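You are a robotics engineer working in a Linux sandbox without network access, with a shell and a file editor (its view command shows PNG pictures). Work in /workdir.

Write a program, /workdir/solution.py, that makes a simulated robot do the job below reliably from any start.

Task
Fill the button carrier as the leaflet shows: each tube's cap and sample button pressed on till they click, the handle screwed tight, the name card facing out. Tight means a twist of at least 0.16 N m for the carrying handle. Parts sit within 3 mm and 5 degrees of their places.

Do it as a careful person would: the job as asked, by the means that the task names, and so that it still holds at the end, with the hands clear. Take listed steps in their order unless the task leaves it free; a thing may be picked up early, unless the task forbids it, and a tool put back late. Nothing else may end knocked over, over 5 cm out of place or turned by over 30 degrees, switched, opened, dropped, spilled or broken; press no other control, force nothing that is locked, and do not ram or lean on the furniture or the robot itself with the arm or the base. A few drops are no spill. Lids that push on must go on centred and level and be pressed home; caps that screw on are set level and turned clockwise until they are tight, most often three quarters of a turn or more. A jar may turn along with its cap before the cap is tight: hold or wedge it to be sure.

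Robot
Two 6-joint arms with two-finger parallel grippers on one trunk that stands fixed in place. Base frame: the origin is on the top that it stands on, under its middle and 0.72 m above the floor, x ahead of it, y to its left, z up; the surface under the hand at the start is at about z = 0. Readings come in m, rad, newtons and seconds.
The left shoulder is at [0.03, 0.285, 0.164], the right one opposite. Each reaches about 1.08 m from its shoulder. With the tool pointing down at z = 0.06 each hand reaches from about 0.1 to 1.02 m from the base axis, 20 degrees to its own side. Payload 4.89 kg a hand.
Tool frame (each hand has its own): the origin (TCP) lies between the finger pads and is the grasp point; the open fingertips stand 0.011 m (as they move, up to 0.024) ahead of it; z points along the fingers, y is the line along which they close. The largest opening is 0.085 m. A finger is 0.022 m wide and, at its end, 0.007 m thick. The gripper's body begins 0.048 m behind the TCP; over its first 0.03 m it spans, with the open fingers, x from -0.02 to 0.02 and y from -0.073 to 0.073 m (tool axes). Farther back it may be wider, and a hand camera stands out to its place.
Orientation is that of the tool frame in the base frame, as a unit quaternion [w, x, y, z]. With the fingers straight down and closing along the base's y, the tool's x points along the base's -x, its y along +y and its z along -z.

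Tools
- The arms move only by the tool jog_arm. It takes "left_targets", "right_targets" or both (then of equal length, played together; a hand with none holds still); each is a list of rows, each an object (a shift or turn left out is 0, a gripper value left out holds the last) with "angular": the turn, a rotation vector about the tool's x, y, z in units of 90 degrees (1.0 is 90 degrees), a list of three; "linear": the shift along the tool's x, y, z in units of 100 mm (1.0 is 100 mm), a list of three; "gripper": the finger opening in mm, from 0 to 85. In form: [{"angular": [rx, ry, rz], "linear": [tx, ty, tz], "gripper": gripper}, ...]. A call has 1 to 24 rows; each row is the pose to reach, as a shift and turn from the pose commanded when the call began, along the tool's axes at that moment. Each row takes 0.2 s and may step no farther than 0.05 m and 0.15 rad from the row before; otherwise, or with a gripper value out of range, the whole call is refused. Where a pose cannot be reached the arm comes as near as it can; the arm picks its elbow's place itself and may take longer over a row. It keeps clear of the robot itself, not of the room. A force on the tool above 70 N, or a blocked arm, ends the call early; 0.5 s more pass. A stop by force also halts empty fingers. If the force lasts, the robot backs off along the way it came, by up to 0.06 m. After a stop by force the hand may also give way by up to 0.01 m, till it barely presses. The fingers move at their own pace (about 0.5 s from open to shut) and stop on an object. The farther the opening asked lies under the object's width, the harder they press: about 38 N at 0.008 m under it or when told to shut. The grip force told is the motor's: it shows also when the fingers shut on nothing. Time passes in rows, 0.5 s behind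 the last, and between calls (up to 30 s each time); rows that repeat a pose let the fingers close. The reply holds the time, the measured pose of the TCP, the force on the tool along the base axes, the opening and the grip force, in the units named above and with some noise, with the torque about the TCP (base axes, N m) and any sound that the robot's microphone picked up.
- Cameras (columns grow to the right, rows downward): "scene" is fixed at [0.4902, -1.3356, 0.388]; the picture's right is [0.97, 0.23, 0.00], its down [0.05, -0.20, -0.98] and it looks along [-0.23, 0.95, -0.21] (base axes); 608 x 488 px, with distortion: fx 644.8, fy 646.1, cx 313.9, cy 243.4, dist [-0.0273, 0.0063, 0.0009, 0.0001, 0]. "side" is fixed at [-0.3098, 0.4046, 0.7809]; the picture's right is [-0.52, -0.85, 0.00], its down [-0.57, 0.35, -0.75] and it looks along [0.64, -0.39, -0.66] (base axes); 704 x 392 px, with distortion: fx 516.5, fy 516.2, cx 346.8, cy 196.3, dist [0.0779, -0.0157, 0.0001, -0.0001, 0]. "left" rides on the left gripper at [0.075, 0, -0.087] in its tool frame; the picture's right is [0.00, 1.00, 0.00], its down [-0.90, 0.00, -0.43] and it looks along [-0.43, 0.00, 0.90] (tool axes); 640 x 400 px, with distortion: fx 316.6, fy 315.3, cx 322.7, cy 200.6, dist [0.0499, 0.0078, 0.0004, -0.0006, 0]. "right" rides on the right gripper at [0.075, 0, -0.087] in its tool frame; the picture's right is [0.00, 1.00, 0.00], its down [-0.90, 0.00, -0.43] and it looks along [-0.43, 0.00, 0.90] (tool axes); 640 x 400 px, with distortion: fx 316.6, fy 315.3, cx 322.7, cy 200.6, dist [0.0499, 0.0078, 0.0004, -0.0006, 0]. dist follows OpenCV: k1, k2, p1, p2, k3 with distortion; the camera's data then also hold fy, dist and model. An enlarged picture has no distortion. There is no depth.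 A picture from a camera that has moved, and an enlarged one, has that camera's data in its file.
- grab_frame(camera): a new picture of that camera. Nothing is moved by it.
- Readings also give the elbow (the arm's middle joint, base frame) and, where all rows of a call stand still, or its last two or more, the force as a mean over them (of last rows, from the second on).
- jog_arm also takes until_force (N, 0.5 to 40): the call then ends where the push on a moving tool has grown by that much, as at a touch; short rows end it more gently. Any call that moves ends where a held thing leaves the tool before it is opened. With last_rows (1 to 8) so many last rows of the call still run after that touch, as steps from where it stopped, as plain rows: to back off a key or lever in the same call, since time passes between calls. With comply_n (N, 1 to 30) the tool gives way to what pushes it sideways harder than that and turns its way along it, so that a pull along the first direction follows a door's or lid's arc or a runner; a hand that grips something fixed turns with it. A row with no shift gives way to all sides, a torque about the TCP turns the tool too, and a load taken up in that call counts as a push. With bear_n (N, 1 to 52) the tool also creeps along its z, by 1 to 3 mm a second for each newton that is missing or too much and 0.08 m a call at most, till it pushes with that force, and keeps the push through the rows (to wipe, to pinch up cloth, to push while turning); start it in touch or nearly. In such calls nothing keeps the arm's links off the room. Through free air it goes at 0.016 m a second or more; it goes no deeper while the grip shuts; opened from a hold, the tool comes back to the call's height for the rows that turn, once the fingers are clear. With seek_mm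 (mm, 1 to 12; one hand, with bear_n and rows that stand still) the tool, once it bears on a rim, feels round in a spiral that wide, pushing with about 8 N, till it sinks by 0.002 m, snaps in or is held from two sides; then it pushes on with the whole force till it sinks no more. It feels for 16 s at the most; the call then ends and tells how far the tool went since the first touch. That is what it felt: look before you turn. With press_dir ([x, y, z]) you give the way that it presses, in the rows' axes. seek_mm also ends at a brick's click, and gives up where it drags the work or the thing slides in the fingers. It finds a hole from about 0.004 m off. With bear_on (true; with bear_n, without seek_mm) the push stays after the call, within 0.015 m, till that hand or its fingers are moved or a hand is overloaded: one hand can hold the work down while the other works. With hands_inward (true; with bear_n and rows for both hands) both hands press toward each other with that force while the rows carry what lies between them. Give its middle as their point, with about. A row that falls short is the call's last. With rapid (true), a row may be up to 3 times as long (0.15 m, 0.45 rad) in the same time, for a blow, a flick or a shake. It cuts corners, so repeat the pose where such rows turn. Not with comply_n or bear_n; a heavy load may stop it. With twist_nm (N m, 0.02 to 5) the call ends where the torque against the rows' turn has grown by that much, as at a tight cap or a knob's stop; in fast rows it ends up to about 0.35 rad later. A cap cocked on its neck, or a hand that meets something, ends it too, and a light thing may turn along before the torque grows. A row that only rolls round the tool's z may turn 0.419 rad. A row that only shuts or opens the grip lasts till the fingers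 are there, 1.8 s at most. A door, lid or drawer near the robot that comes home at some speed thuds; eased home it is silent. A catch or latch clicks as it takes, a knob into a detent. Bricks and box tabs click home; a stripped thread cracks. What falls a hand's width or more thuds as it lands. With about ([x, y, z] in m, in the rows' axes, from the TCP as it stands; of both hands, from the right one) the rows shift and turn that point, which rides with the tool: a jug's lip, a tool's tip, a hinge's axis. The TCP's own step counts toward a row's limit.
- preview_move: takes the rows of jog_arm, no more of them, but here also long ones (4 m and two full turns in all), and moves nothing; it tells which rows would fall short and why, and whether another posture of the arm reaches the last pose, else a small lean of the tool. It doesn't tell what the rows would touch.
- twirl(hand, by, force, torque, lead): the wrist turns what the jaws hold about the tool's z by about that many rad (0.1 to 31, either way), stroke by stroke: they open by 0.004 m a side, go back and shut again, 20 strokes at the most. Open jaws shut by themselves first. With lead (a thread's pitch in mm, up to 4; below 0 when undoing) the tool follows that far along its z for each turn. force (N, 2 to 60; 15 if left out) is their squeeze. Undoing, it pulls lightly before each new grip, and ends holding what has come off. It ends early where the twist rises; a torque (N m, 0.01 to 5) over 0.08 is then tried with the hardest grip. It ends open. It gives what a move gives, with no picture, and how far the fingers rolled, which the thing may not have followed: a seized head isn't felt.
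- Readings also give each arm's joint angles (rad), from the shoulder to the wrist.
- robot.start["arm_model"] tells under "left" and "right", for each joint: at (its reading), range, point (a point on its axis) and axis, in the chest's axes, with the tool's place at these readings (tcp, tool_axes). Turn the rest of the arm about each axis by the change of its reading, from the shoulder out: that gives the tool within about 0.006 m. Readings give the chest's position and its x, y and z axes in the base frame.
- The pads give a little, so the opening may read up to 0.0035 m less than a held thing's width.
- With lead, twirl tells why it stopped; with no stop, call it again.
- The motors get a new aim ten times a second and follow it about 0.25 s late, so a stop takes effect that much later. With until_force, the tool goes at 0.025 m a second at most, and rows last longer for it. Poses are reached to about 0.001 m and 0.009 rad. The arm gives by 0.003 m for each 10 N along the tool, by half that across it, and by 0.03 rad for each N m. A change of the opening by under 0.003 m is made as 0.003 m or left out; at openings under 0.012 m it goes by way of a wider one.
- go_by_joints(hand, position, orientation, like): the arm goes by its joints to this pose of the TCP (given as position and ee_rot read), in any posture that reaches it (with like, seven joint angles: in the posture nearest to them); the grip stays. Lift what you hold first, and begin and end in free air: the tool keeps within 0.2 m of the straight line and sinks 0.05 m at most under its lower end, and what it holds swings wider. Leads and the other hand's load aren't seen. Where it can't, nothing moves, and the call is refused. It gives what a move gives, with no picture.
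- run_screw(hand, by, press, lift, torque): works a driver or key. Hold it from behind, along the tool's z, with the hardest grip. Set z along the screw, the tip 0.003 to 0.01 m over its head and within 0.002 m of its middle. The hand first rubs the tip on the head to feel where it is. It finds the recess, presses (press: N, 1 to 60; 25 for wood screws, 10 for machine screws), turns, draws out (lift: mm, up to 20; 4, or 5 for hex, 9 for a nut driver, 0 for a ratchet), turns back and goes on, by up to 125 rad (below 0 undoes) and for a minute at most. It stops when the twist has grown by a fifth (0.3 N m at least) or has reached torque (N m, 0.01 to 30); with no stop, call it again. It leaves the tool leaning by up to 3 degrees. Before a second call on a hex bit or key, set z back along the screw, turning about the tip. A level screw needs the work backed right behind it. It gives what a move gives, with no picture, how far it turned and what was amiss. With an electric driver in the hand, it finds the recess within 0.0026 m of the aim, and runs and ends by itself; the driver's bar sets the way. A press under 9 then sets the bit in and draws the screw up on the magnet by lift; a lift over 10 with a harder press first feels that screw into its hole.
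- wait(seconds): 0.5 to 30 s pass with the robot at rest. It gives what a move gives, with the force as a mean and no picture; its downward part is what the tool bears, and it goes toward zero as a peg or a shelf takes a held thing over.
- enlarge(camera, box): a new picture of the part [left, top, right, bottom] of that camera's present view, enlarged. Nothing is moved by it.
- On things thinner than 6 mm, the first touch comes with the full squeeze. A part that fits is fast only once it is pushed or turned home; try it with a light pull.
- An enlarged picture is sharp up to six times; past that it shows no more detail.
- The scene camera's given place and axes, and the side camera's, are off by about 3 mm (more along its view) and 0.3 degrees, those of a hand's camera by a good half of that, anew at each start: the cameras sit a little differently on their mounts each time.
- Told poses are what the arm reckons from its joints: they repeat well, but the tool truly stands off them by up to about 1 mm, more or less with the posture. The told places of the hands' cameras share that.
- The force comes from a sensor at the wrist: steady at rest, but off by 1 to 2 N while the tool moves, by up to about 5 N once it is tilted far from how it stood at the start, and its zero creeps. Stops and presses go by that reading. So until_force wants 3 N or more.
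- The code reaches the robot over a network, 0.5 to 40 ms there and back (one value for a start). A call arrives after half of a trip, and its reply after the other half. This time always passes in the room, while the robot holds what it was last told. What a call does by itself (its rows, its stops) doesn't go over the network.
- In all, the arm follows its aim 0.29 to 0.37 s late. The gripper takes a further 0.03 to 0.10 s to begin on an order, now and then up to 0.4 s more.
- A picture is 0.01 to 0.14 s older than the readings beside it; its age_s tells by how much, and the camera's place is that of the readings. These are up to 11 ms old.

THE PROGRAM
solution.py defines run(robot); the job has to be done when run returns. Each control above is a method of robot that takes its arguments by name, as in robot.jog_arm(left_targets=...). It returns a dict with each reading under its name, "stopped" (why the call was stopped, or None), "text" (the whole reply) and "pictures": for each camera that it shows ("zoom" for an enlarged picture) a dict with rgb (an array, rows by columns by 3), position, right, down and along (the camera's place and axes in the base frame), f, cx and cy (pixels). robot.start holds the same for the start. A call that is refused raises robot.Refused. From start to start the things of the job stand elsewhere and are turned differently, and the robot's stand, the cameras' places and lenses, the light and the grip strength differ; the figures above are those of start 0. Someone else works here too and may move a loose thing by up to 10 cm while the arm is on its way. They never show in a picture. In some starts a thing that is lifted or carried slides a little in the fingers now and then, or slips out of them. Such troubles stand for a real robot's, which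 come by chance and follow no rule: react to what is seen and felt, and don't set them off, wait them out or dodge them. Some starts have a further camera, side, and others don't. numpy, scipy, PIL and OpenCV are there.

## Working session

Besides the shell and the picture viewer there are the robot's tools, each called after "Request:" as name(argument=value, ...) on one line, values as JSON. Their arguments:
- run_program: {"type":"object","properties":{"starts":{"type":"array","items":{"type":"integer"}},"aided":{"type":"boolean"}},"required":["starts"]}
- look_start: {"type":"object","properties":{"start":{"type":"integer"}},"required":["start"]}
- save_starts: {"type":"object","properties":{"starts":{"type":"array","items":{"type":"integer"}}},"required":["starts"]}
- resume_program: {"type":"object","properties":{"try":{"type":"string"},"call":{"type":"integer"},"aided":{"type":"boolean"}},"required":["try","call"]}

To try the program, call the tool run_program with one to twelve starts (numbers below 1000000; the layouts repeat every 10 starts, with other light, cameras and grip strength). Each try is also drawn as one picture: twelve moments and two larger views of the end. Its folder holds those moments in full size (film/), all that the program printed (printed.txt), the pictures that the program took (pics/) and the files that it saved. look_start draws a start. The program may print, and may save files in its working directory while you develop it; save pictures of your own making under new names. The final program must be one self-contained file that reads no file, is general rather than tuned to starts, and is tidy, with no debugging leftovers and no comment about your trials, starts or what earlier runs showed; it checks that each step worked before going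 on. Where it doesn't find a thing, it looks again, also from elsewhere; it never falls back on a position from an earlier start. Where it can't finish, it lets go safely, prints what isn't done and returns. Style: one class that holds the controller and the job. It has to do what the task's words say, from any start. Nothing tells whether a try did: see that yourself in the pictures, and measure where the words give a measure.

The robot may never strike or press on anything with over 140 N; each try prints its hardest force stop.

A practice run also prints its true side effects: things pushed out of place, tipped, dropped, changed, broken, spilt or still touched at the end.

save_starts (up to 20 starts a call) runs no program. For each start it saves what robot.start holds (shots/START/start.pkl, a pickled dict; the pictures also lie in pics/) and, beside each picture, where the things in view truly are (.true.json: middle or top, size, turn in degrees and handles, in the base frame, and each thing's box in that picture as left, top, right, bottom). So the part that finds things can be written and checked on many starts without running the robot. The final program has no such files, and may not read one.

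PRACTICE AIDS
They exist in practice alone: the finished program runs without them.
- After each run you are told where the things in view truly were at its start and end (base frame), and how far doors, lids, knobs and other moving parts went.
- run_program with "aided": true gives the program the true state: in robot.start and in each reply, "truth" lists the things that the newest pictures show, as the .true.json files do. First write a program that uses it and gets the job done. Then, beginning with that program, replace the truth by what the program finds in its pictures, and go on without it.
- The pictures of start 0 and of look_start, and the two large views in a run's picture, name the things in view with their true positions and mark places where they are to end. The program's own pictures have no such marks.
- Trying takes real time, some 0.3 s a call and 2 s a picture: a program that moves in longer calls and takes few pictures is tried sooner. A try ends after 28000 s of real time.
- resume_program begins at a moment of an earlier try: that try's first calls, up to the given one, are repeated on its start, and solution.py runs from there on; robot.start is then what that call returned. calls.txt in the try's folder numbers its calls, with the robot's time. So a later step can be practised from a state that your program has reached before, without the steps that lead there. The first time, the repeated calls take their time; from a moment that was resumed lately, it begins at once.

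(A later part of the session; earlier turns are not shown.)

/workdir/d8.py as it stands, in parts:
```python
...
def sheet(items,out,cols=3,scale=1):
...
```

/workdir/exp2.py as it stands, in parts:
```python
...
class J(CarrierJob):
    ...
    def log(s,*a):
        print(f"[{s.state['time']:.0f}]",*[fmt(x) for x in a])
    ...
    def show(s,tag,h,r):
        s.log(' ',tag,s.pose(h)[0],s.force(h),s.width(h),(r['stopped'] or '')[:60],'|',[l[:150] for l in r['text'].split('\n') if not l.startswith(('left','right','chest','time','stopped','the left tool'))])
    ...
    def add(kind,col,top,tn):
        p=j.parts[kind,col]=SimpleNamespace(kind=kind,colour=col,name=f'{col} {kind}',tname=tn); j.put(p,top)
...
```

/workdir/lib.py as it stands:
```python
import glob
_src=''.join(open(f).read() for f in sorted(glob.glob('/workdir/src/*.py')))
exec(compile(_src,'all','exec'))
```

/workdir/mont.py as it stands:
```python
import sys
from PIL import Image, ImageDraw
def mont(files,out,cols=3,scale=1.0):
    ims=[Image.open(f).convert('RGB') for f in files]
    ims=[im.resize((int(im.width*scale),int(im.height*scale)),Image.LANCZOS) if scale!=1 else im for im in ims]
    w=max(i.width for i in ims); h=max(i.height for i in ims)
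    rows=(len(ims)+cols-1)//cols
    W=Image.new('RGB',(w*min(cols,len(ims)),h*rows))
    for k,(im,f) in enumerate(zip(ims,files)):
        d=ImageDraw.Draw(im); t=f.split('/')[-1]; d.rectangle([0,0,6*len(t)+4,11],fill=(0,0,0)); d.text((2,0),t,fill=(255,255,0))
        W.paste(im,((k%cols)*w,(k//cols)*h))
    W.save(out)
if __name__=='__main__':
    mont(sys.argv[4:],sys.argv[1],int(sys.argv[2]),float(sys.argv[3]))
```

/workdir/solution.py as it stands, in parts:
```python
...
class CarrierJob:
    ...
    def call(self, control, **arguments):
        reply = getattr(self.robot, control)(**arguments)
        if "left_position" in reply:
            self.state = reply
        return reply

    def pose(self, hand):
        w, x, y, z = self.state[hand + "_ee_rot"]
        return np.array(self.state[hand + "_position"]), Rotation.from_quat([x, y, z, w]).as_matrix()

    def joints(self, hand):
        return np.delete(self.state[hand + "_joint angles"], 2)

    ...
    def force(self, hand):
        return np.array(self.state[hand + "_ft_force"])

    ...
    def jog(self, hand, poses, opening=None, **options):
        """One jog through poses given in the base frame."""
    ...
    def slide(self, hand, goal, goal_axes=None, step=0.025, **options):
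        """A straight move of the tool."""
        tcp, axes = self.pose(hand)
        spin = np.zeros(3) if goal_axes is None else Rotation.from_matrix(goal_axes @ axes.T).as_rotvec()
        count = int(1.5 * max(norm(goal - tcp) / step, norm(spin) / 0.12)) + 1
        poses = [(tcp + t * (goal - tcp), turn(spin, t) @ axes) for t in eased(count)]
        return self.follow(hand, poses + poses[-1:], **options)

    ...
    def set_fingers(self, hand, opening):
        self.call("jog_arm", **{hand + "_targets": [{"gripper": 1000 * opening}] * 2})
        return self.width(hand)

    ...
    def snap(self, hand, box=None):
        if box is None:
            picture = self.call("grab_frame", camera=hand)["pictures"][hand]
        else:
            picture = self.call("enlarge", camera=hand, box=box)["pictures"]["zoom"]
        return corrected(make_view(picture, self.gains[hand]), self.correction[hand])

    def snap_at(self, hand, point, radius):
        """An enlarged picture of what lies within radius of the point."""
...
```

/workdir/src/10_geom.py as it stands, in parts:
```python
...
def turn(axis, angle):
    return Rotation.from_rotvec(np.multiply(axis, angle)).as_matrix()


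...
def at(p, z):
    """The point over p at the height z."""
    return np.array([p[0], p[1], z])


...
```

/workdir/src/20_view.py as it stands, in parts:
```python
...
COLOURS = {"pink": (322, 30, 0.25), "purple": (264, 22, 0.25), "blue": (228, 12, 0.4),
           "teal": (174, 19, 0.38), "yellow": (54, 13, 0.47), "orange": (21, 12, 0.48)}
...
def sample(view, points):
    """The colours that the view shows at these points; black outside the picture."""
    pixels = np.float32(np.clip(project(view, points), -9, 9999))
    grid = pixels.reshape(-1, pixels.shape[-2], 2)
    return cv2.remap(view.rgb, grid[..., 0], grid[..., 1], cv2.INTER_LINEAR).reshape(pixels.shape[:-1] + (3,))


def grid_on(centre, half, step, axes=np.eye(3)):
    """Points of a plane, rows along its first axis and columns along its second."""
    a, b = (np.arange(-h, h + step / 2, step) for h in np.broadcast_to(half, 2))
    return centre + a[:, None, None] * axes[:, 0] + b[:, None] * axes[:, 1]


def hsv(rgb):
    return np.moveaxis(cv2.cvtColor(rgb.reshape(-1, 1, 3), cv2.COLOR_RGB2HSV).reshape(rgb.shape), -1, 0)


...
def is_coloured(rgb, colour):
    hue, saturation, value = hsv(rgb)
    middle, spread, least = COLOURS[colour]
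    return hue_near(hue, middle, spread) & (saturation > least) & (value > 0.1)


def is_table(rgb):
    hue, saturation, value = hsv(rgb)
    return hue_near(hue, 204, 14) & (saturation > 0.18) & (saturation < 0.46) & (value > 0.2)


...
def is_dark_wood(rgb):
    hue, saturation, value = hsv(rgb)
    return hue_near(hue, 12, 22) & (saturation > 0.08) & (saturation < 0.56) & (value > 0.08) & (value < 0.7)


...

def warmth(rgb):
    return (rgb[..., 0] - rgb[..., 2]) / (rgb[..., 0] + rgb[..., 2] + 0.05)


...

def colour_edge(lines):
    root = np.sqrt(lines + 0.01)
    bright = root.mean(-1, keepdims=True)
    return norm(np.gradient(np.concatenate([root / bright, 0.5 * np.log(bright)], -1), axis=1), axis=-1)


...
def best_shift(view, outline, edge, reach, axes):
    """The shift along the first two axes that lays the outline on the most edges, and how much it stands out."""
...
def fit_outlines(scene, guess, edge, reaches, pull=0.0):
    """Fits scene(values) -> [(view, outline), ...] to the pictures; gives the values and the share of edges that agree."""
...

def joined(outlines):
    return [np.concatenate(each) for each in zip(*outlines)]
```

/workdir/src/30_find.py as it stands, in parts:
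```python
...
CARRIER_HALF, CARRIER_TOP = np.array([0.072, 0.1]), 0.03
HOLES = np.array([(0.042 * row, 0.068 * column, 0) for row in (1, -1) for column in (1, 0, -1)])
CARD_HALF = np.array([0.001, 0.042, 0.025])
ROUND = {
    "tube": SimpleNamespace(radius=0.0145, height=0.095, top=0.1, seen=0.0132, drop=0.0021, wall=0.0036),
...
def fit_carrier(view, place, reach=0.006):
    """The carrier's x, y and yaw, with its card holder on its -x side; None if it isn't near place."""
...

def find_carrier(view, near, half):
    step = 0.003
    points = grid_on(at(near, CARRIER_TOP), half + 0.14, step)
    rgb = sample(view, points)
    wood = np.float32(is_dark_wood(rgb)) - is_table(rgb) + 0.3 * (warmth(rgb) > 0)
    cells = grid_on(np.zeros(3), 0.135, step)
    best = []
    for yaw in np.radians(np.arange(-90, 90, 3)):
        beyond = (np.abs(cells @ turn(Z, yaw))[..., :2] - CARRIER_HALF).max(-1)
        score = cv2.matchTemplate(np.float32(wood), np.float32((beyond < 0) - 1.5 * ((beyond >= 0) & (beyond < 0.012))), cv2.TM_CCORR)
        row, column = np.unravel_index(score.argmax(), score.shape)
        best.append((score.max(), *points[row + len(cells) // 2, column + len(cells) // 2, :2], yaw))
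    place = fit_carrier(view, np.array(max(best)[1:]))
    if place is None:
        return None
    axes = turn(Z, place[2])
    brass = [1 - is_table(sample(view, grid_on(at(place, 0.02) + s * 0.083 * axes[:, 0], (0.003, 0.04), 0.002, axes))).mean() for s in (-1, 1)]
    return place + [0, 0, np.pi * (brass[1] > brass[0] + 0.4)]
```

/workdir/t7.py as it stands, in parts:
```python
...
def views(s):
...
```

```bash
cd /workdir; ls runs/014_start20/pics/ | grep png | tr '\n' ' '; python3 mont.py v/a.png 3 1 $(ls runs/014_start20/pics/*.png | tail -15 | head -12); tail -22 runs/014_start20/calls.txt | cut -c1-100
```

```text
000_left.png 000_right.png 000_scene.png 000_side.png 003_right.png 004_right.png 007_right.png 009_right.png 012_left.png 013_left.png 015_left.png 020_zoom.png 025_zoom.png 029_zoom.png 032_left.png 033_zoom.png 035_zoom.png 040_zoom.png 044_zoom.png 049_zoom.png 052_zoom.png 055_left.png 056_zoom.png 058_zoom.png 063_zoom.png 067_zoom.png 071_zoom.png 077_zoom.png 078_zoom.png 085_zoom.png 098_zoom.png 101_zoom.png 105_zoom.png 110_zoom.png 111_zoom.png 118_zoom.png 130_zoom.png 133_zoom.png 138_zoom.png 143_zoom.png 144_zoom.png 149_zoom.png 159_zoom.png 166_zoom.png 170_zoom.png 175_zoom.png 176_zoom.png 181_zoom.png 191_zoom.png 197_zoom.png 202_zoom.png 205_zoom.png 206_right.png 208_right.png 209_zoom.png 210_zoom.png 211_zoom.png 213_zoom.png 215_zoom.png 218_zoom.png 221_zoom.png 224_zoom.png 227_right.png 172 260.1 s jog_arm
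173 262.3 s jog_arm
174 262.4 s enlarge
175 262.4 s grab_frame
176 265.3 s jog_arm
177 265.3 s grab_frame
178 265.5 s enlarge
179 265.6 s enlarge
180 265.6 s enlarge
181 266.9 s jog_arm
182 266.9 s enlarge
183 269.3 s jog_arm
184 269.4 s enlarge
185 311.6 s twirl
186 311.6 s enlarge
187 362.7 s twirl
188 362.7 s enlarge
189 385.4 s twirl
190 385.4 s enlarge
191 386.5 s jog_arm
192 388.2 s jog_arm
193 388.2 s grab_frame
```

View /workdir/v/a.png

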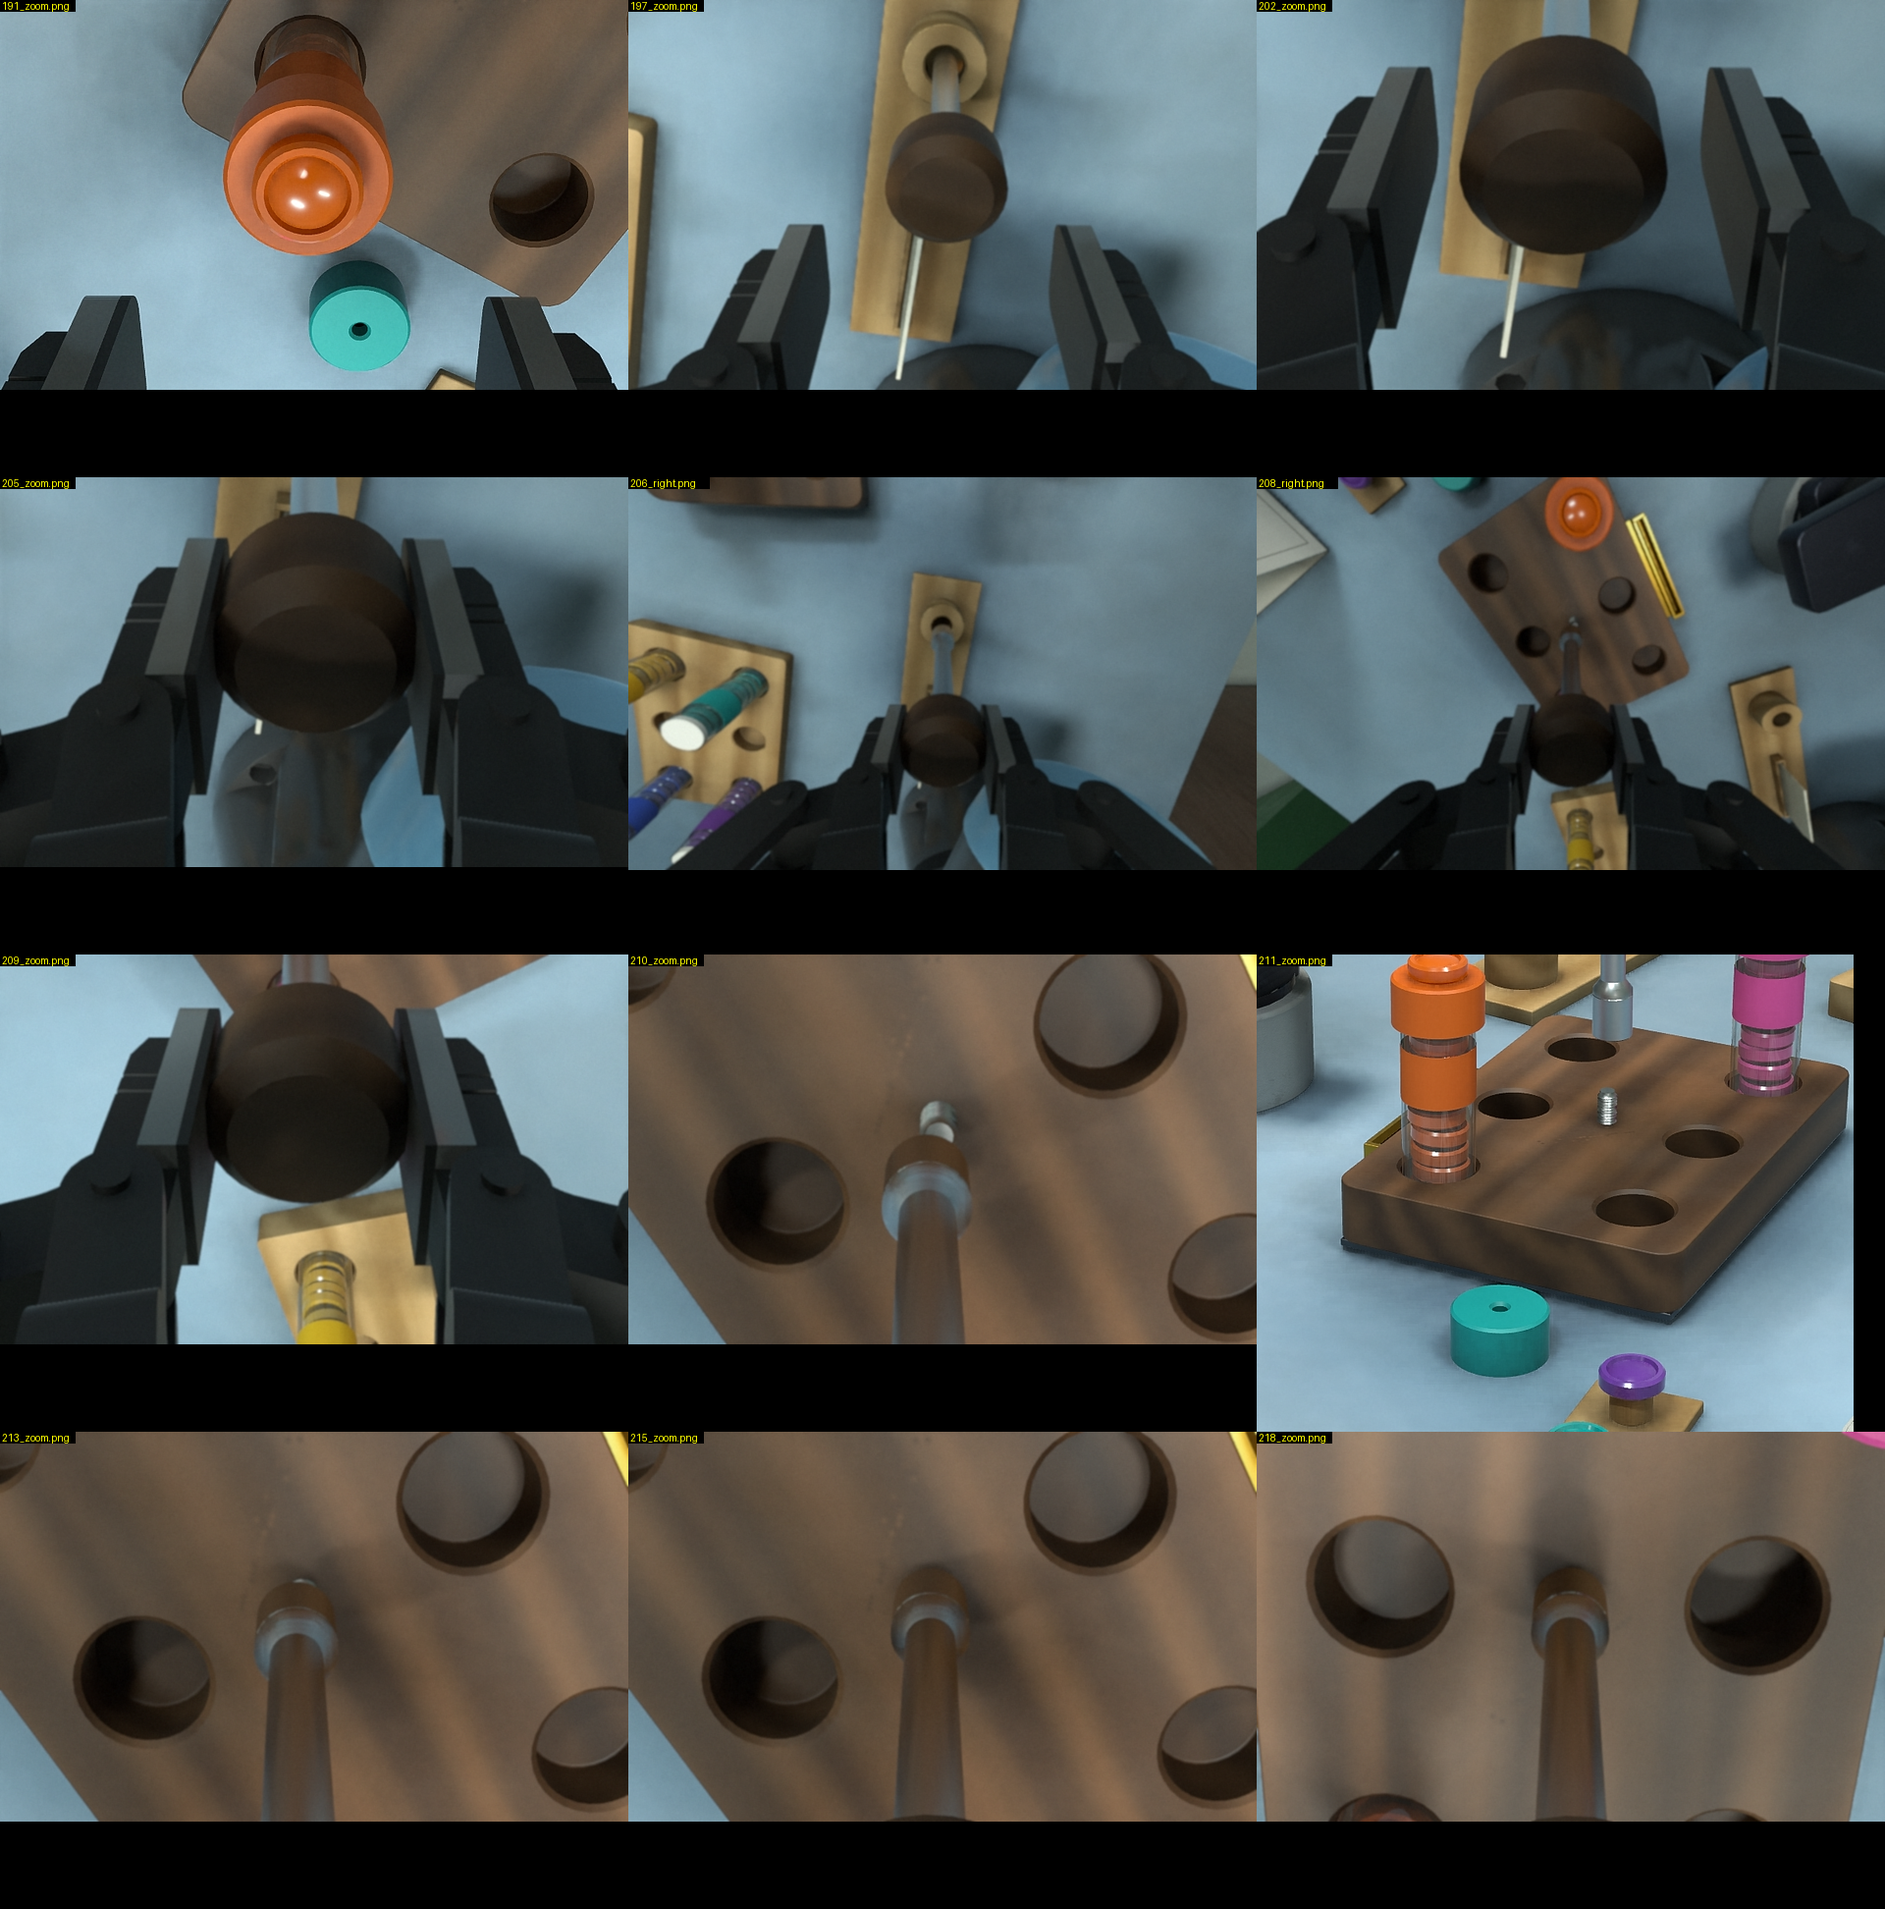

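```bash
cd /workdir; cat > src/35_more.py <<'E'


def best_box(maps, points, yaws, step):
    """The score, x, y and yaw at which patterns match best; maps holds (values at the points, pattern(x, y)) pairs."""
    best = []
    cells = grid_on(np.zeros(3), step * (len(points) // 2 - SPARE_CELLS), step)
E
rm src/35_more.py
cat > t14.py <<'E'
from t7 import *
def match(layers,near,half,size,step,yaws):
    """layers: (view values fn(points)->map, z, pattern fn(x,y))"""
    cells=grid_on(np.zeros(3),step*np.ceil(size/step),step); points=grid_on(at(near,0),np.add(half,size),step)
    maps=[np.float32(value(points+z*Z)) for z,value,_ in layers]; best=[]
    for yaw in yaws:
        x,y,_=np.moveaxis(cells@turn(Z,yaw),-1,0)
        score=sum(cv2.matchTemplate(m,np.float32(pattern(x,y)),cv2.TM_CCORR) for m,(_,_,pattern) in zip(maps,layers))
        row,column=np.unravel_index(score.argmax(),score.shape)
        best.append((score.max(),*points[row+len(cells)//2,column+len(cells)//2,:2],yaw))
    return max(best)[0],np.array(max(best)[1:])
def share(mask): return mask/max(mask.sum(),1)
def find_leaflet(view):
    def paper(p):
        rgb=sample(view,p); return 1.0*(hsv(rgb)[1]<0.17)*(hsv(rgb)[2]>0.25)-is_table(rgb)
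    def pat(x,y):
        inside=(x>0)&(x<0.012)&(np.abs(y)<0.195); out=(x>-0.015)&(x<0.012)&(np.abs(y)<0.21)&~inside
        return 0.5*share(inside)-0.5*share(out)
    return match([(0.002,paper,pat)],(0.37,-0.3),(0.15,0.2),0.215,0.003,np.radians(np.arange(-40,41,1)))
if __name__=='__main__':
  items=[]
  for s in range(20,30):
    V,T,D=views(s); t=time.time(); sc,p=find_leaflet(V['A']); print(s,round(sc,2),p*[1e3,1e3,57.3],round(time.time()-t,1))
    ax=turn(Z,p[2])@turn(Y,np.radians(30)); plane=np.c_[-ax[:,2],-ax[:,1],ax[:,0]]
    g=grid_on(at(p,0.002)+0.13*ax[:,2],(0.17,0.23),0.001,plane)
    items.append((str(s),np.uint8(np.clip(sample(V['A'],g),0,1)*255)))
  sheet(items,'v/a.png',4)
E
python3 t14.py
```

```text
20 0.89 [ 383. -376.    5.] 0.1
21 0.91 [ 380. -418.    4.] 0.1
22 0.89 [ 392. -349.   -1.] 0.1
23 0.89 [ 389. -316.   -6.] 0.1
24 0.9 [ 341. -304.    4.] 0.1
25 0.89 [ 380. -367.   -3.] 0.1
26 0.92 [ 395. -343.   -3.] 0.1
27 0.88 [ 374. -337.    5.] 0.1
28 0.88 [ 329. -298.    2.] 0.1
29 0.89 [ 377. -397.   -4.] 0.1
```

View /workdir/v/a.png

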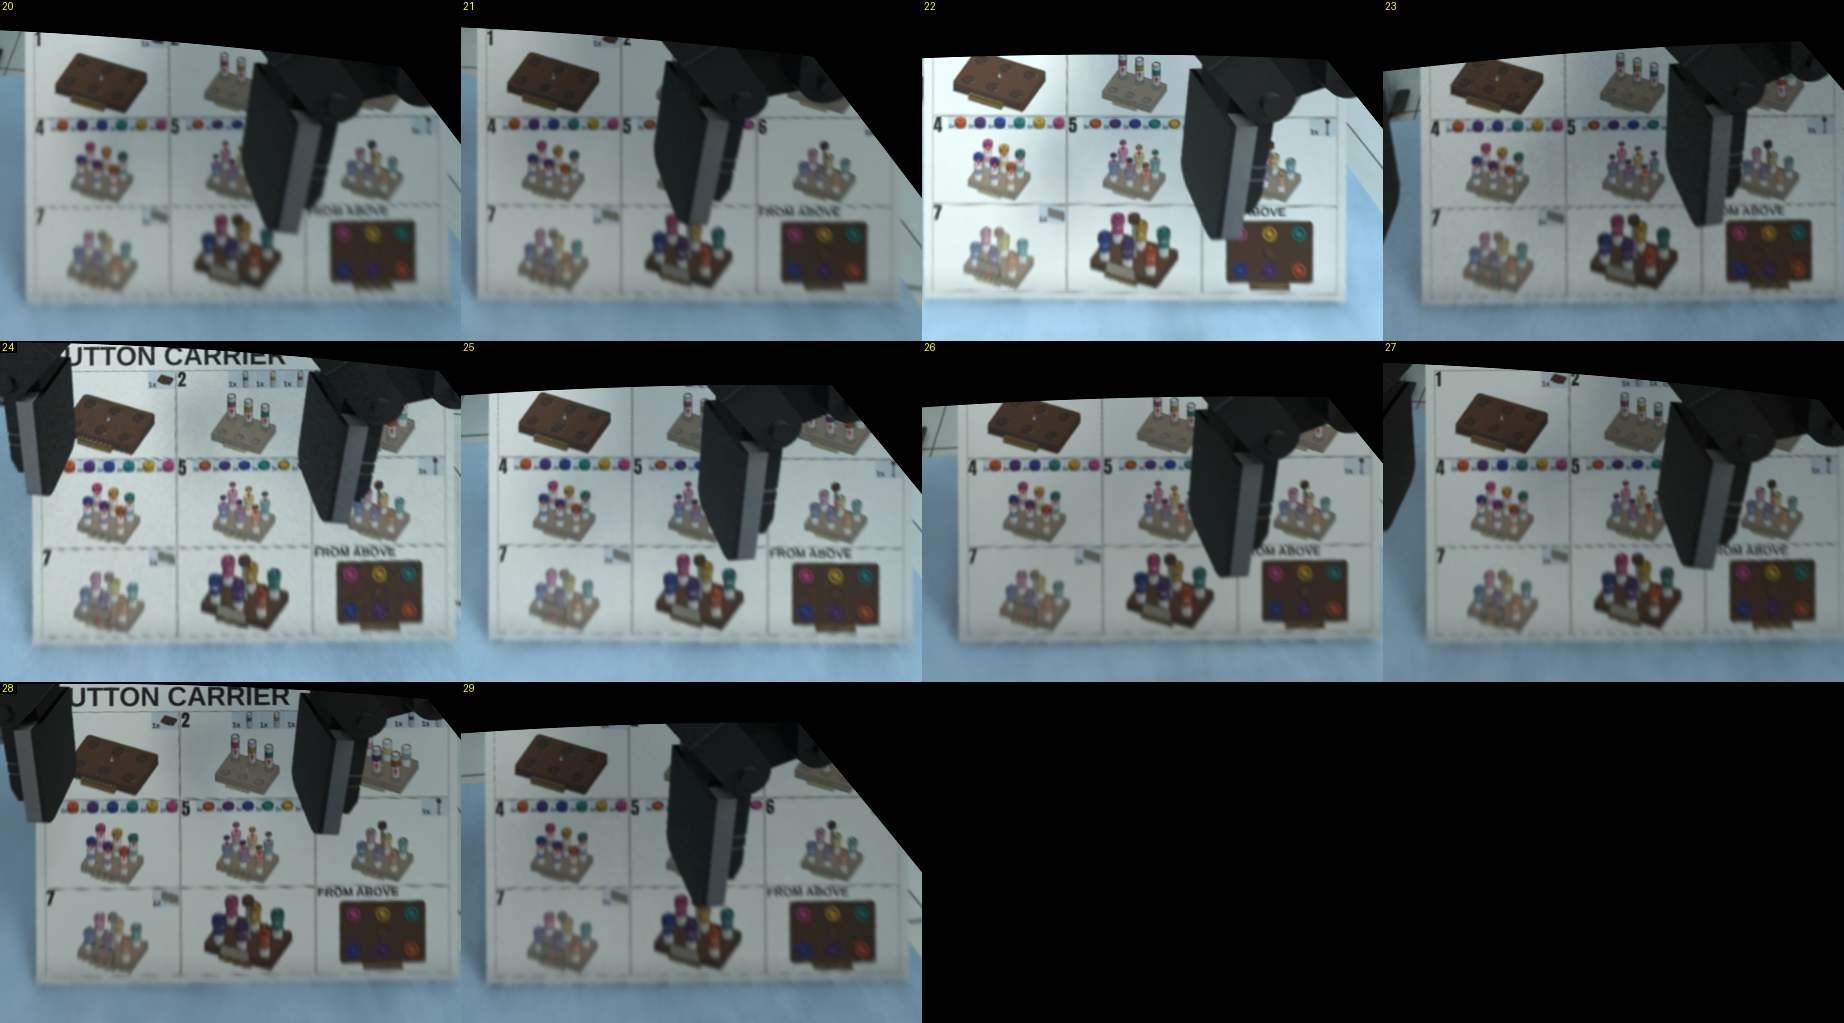

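```bash
cd /workdir; python3 - <<'E'
s=open('src/20_view.py').read()
s=s.replace('''def warmth(rgb):
    return (rgb[..., 0] - rgb[..., 2]) / (rgb[..., 0] + rgb[..., 2] + 0.05)
''','''def is_paper(rgb):
    hue, saturation, value = hsv(rgb)
    return (saturation < 0.17) & (value > 0.25)


def whiteness(rgb):
    return 1.7 * rgb.min(-1) - 0.7 * rgb.max(-1)


def patch(x, y, half, border):
    """A pattern that takes the mean within a rectangle less the mean of its border."""
    beyond = np.maximum(np.abs(x) - half[0], np.abs(y) - half[1])
    inside, around = beyond <= 0, (beyond > 0) & (beyond <= border)
    return inside / inside.sum() - around / around.sum()


def best_match(view, layers, centre, half, size, step, yaws, axes=np.eye(3)):
    """The best score, place and yaw of a thing that reaches size from its middle, within half of centre.

    Each layer is a height, a function that rates colours, and the thing's pattern at that height.
    """
    cells = grid_on(np.zeros(3), step * np.ceil(size / step), step)
    points = grid_on(centre, np.add(half, size), step, axes)
    rated = [np.float32(rate(sample(view, points + height * axes[:, 2]))) for height, rate, _ in layers]
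    found = []
    for yaw in yaws:
        x, y, _ = np.moveaxis(cells @ turn(Z, yaw), -1, 0)
        score = sum(cv2.matchTemplate(r, np.float32(layer[2](x, y)), cv2.TM_CCORR) for r, layer in zip(rated, layers))
        row, column = np.array(np.unravel_index(score.argmax(), score.shape)) + len(cells) // 2
        found.append((score.max(), points[row, column], yaw))
    return max(found, key=lambda f: f[0])
''')
s=s.replace('''def colour_edge(lines):''','''def white_edge(lines):
    return -np.gradient(np.sqrt(np.maximum(whiteness(lines), 0) + 0.05), axis=1)


def colour_edge(lines):''')
s=s.replace('''def joined(outlines):''','''def box_silhouette(eye, half):
    """The same for a box as seen from eye, all in the box's own axes."""
    rows, e = [], np.eye(3)
    for (i, k), a, b in itertools.product(itertools.combinations(range(3), 2), (-1, 1), (-1, 1)):
        if (a * eye[i] > half[i]) != (b * eye[k] > half[k]):
            out, along = a * e[i] + b * e[k], 3 - i - k
            run = np.linspace(-1, 1, 8 + int(300 * half[along])) * max(half[along] - 0.002, 0.0002)
            rows += [(out * half + s * e[along], out, e[along]) for s in run]
    return np.array(rows).transpose(1, 0, 2)


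def joined(outlines):''')
open('src/20_view.py','w').write(s)
s=open('src/30_find.py').read()
s=s[:s.index('def find_carrier')]+'''def find_carrier(view, near, half):
    layer = CARRIER_TOP, lambda rgb: 1.0 * is_dark_wood(rgb) - is_table(rgb), lambda x, y: patch(x, y, CARRIER_HALF, 0.012)
    _, middle, yaw = best_match(view, [layer], at(near, 0), half, 0.14, 0.003, np.radians(np.arange(-90, 90, 3)))
    place = fit_carrier(view, at(middle, yaw))
    if place is None:
        return None
    axes = turn(Z, place[2])
    brass = [1 - is_table(sample(view, grid_on(at(place, 0.02) + s * 0.083 * axes[:, 0], (0.003, 0.04), 0.002, axes))).mean() for s in (-1, 1)]
    return place + [0, 0, np.pi * (brass[1] > brass[0] + 0.4)]


def find_leaflet(view):
    """The middle of the leaflet's lower edge and its axes (up the sheet, to its left, out of it), or None."""
    def foot(x, y):
        sheet = (x > 0) & (x < 0.012) & (np.abs(y) < LEAFLET_HALF[1])
        table = (x > -0.015) & (x < 0.012) & (np.abs(y) < LEAFLET_HALF[1] + 0.015) & ~sheet
        return sheet / sheet.sum() - table / table.sum()

    layer = 0.002, lambda rgb: 1.0 * is_paper(rgb) - is_table(rgb), foot
    score, middle, yaw = best_match(view, [layer], np.array([0.38, -0.3, 0]), (0.15, 0.25), 0.23, 0.003, np.radians(np.arange(-40, 41)))
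    return (middle, turn(Z, yaw) @ turn(Y, LEAFLET_LEAN - np.pi / 2)) if score > 1.2 else None


def read_plan(view, middle, axes):
    """The colour of each hole, from the leaflet's drawing of the carrier from above; None if it can't be read."""
    layer = 0.0, lambda rgb: ~is_paper(rgb) | (rgb.max(-1) < 0.3), lambda x, y: patch(x, y, PLAN_SCALE * CARRIER_HALF, 0.006)
    score, middle, yaw = best_match(view, [layer], middle, 0.03, 0.06, 0.001, np.radians(np.arange(-4, 5, 2)), axes)
    spots = np.array([grid_on(middle + PLAN_SCALE * axes @ turn(Z, yaw) @ hole, 0.005, 0.001, axes) for hole in HOLES])
    rgb = sample(view, spots)
    votes = np.array([is_coloured(rgb, colour).mean((1, 2)) for colour in COLOURS]).T
    holes, colours = linear_sum_assignment(-votes)
    read_plan.last = score, votes
    return [list(COLOURS)[i] for i in colours] if score > 0.5 and votes[holes, colours].min() > 0.2 else None


def find_wall(view):
    """How far the table is seen to go to the left, where a wall stands."""
    points = grid_on(np.array([0.35, 0.6, 0]), (0.12, 0.3), 0.004)
    table = is_table(sample(view, points)).mean(0) > 0.5
    return points[0, np.cumsum(2 * table - 1).argmax(), 1]


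def find_card(view, near, half):
    """The middle of the card's top edge and its axes (across, along and up), with the handle's cup on its -y side; or None."""
    plate = PLATE_TOP, is_light_wood, lambda x, y: patch(x, y - PLATE_AT, PLATE_HALF, 0.008)
    edge = CARD_TOP, whiteness, lambda x, y: 2 * patch(x, y, (0.0012, CARD_HALF[1]), 0.004)
    score, middle, yaw = best_match(view, [plate, edge], at(near, 0), half, 0.17, 0.0015, np.radians(np.arange(0, 360, 3)))
    find_card.last = score
    return (at(middle, CARD_TOP), turn(Z, yaw)) if score > 0.6 else None


def fit_card(view, top, axes, reach=0.004):
    """The same more exactly, from the outline of the card's upper part."""
    half = CARD_HALF * [1, 1, 0.7]
    outline = box_silhouette((view.eye - top) @ axes + half[2] * Z, half)
    outline = outline[:, outline[0, :, 2] > 0.001 - half[2]]
    outline[0, :, 2] -= half[2]

    def scene(v):
        points, outward, tangent = outline @ (turn(Z, v[2]) @ axes).T
        return [(view, (top + axes @ at(v, 0) + points, outward, tangent))]

    shift, _ = best_shift(*scene(np.zeros(3))[0], white_edge, reach, axes)
    v, share = fit_outlines(scene, shift @ axes, white_edge, (0.003, 0.0015, 0.0012))
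    fit_card.last = v, share
    return (top + axes @ at(v, 0), turn(Z, v[2]) @ axes) if share > 0.5 else None
'''
s=s.replace('''CARD_HALF = np.array([0.001, 0.042, 0.025])
''','''CARD_HALF, CARD_TOP = np.array([0.001, 0.042, 0.025]), 0.058
PLATE_HALF, PLATE_AT, PLATE_TOP = (0.03, 0.105), -0.045, 0.008
LEAFLET_HALF, LEAFLET_LEAN = np.array([0.15, 0.212, 0.002]), np.radians(30)
PLAN_AT, PLAN_SCALE = np.array([0.046, -0.136, 0.0]), 0.427
''')
open('src/30_find.py','w').write(s)
E
cat > t14.py <<'E'
from t7 import *
items=[]
for s in range(20,30):
    V,T,D=views(s); t=time.time(); m,ax=find_leaflet(V['A']); c=find_carrier(V['C'],np.array([0.2,0,0]),0.15)
    pl=[read_plan(V[k],m+ax@PLAN_AT,ax) for k in ('A','leaf')]
    print(s,m*1e3,c*[1e3,1e3,57.3],[p and ''.join(x[0] for x in p) for p in pl],round(read_plan.last[0],2),np.sort(read_plan.last[1].max(1))*10,'wall',find_wall(V['D']) if 'D' in V else None)
    tc=T['name card']; line='   '
    for k in ('C','D','card','knob'):
        if k not in V: continue
        t=time.time(); f=find_card(V[k],np.array(tc['centre'])+[0.03,-0.05,0],0.13); line+=f' | {k} {find_card.last:.2f}'
        if f:
            line+=f' {(f[0]-tc["centre"])[:2]*1e3} {np.degrees(np.arctan2(f[1][1,0],f[1][0,0]))-tc["yaw"]-90:.0f}'
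            g=fit_card(V[k],*f); line+=f' q{fit_card.last[1]:.1f}'
            if g: line+=f' {(g[0]-tc["centre"])[:2]*1e3} {np.degrees(np.arctan2(g[1][1,0],g[1][0,0]))-tc["yaw"]-90:.1f}'
    print(line,round(time.time()-t,1))
    ax=turn(Z,np.radians(tc['yaw']+90))
    if s<26:
      for k in ('C','knob'): items.append((f'{s} {k}',np.uint8(np.clip(sample(V[k],grid_on(at(tc['centre'],0.008),(0.05,0.2),0.001,ax)),0,1)*255)))
sheet(items,'v/a.png',2,2)
E
python3 t14.py
```

```text
20 [ 384. -384.    0.] [206.8 -25.6  -0.2] ['pytbpo', 'pytbpo'] 0.86 [ 9.8 10.  10.  10.  10.  10. ] wall 0.5920000000000003
    | C 1.14 [-1.5 -3.5] -1 q0.6 [-2.2 -0.6] -0.6 | D 0.92 [0.  2.5] -1 q0.7 [-2.5  1.8] -1.0 | card 1.33 [0. 4.] -1 q0.9 [-1.   0.2] -0.7 | knob 1.20 [ -4.5 -29. ] -1 q0.4 0.8
21 [ 381. -417.    0.] [210.4 -24.9  -0.1] ['pytbpo', 'pytbpo'] 0.79 [ 9.8  9.9 10.  10.  10.  10. ] wall 0.5920000000000003
    | C 0.79 [ 1.5 -2. ] 0 q0.5 | D 0.77 [ 25.5 -84.5] -180 q0.5 | card 0.71 [1.5 2.5] 0 q1.0 [1.6 0.1] 0.1 | knob 0.94 [ 10.5 -35. ] 0 q0.4 0.8
22 [ 393. -330.    0.] [209.6 -24.6   0.1] ['pytbpo', 'pytbpo'] 0.8 [ 9.3  9.5  9.8  9.9  9.9 10. ] wall 0.5920000000000003
    | C 1.06 [-1.5 -6.5] 1 q0.4 | D 0.99 [ 9.  -0.5] 7 q0.3 | card 0.86 [ 0.  -3.5] -2 q0.7 [-0.5 -0.3] 0.5 | knob 1.42 [ -1.5 -14. ] 1 q0.4 0.8
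23 [ 387. -336.    0.] [208.6 -25.9  -0. ] ['pytbpo', 'pytbpo'] 0.8 [ 9.8  9.8  9.9  9.9 10.  10. ] wall 0.5920000000000003
    | C 1.11 [ 0.  -3.5] -2 q0.6 [-1.5 -2.4] -0.6 | D 1.02 [-1.5 -2. ] 1 q0.5 | card 1.25 [0. 4.] -2 q0.8 [0.4 6.3] -0.6 | knob 1.05 [ -4.5 -32. ] -2 q0.4 0.8
24 [ 342. -318.    0.] [158.6  73.9   0. ] ['pytbpo', 'pytbpo'] 0.8 [ 9.3  9.6  9.9  9.9 10.  10. ] wall 0.6920000000000004
    | C 1.07 [-1.5 -2. ] -0 q0.5 | D 0.38 | knob 0.85 [ -1.5 -30.5] -0 q0.5 [ -3.6 -64.1] -0.7 0.8
25 [ 381. -375.    0.] [209.7 -25.    0.2] ['pytbpo', 'pytbpo'] 0.83 [ 9.7  9.9  9.9  9.9  9.9 10. ] wall 0.5920000000000003
    | C 1.01 [ 0. -2.] -1 q0.6 [-0.7  0.1] -2.3 | D 0.97 [ 3.  -0.5] -1 q0.7 [ 0.7 -1.1] -0.1 | card 1.20 [ 1.5 -0.5] -1 q1.0 [1.2 0.1] 0.1 | knob 1.01 [-18. -26.] 2 q0.4 0.8
26 [ 396. -357.    0.] [210.6 -25.3   0.1] ['pytbpo', 'pytbpo'] 0.78 [ 9.7  9.9  9.9  9.9  9.9 10. ] wall 0.5920000000000003
    | C 1.03 [ 1.5 -3.5] -1 q0.8 [ 0.5 -2. ] -0.7 | D 0.89 [6. 1.] -1 q0.3 | card 1.00 [ 1.5 -2. ] -1 q1.0 [ 0.9 -1.3] 0.2 | knob 0.62 [  0. -50.] 2 q0.4 0.8
27 [ 378. -366.    0.] [209.2  24.    0. ] ['pytbpo', 'pytbpo'] 0.78 [ 9.8  9.8 10.  10.  10.  10. ] wall 0.6400000000000003
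    | C 0.94 [-1.5 -3.5] 1 q0.3 | D 0.97 [1.5 1. ] 1 q0.8 [-0. -1.] -0.6 | card 1.02 [ 1.5 10. ] 1 q0.7 [1.1 6.6] -0.1 | knob 1.06 [ -3.  -27.5] 1 q0.7 [ -7.5 -65.4] -0.1 0.9
28 [ 330. -312.    0.] [160.1  74.4   0.1] ['pytbpo', 'pytbpo'] 0.78 [ 9.7  9.8  9.8  9.9 10.  10. ] wall 0.6920000000000004
    | C 1.13 [ 1.5 -3.5] 0 q0.5 [-1.5 -1.4] -1.0 | D 0.32 0.9
29 [ 378. -402.    0.] [208.6 -26.1   0.1] ['pytbpo', 'pytbpo'] 0.8 [ 9.4  9.7  9.9  9.9 10.  10. ] wall None
    | C 0.61 [ 3.  -6.5] 0 q0.3 | knob 0.80 [ 36. -50.] 0 q0.6 [ 61.7 -82.8] -7.5 0.9
```

View /workdir/v/a.png

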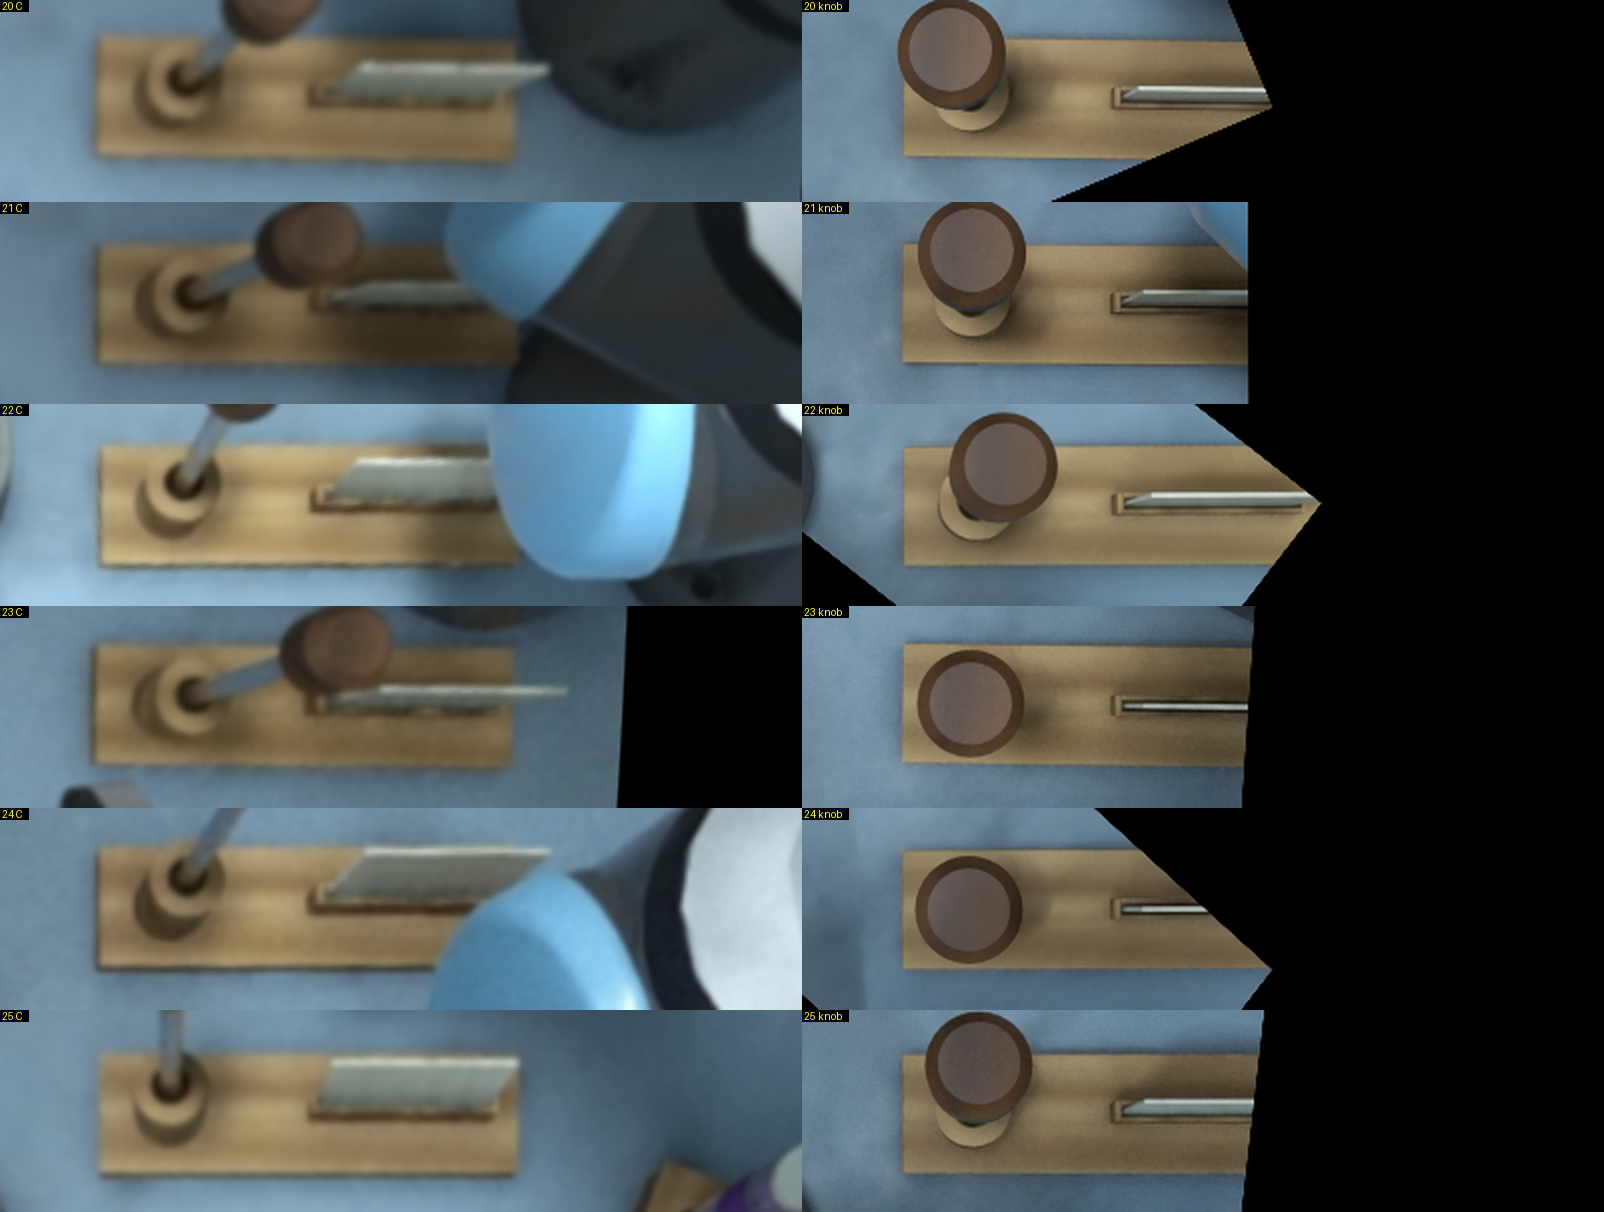

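```bash
cd /workdir; cat > exp3.py <<'E'
def run(robot):
    j=J(robot); h='right'; j.show('start',h,j.state)
    def T(): return np.array(j.state[h+'_torque']),j.joints(h)[5],j.state[h+'_finger_force']
    r=j.call('twirl',hand=h,by=6,force=15,torque=0.07,lead=1.25); j.show('twirl',h,r); print(r['stopped']); j.log(T())
    for k in range(3):
        p,ax=j.pose(h); j.set_fingers(h,0.02); j.log('shut',T(),j.force(h))
        r=j.jog(h,[(p,ax@turn(Z,a)) for a in np.arange(1,19)*0.02],twist_nm=0.24,bear_n=8); j.show('turn',h,r); print(r['stopped']); j.log(T())
        r=j.call('wait',seconds=0.5); j.log('wait',T(),j.force(h))
        j.set_fingers(h,0.044); j.log('open',T()); j.slide(h,p,ax)
    p,ax=j.pose(h); j.set_fingers(h,0.0); j.log('shut',T(),j.force(h))
    for a in range(8):
        r=j.jog(h,[(j.pose(h)[0],j.pose(h)[1]@turn(Z,0.012))]*3); j.log(T(),j.force(h),r.get('heard'))
        if abs(T()[0][2])>0.3: break
    j.set_fingers(h,0.05); j.slide(h,p+0.06*Z); j.log(fit_carrier(j.snap(h),np.array([0.207,-0.027,0])))
    j.slide(h,p+0.06*Z+0.03*j.pose(h)[1][:,0]*-1); j.snap_at(h,p,0.04); j.call('enlarge',camera='scene',box=[260,170,400,290])
E
cat src/*.py exp2.py exp3.py > solution.py
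```

```text
(no output)
```

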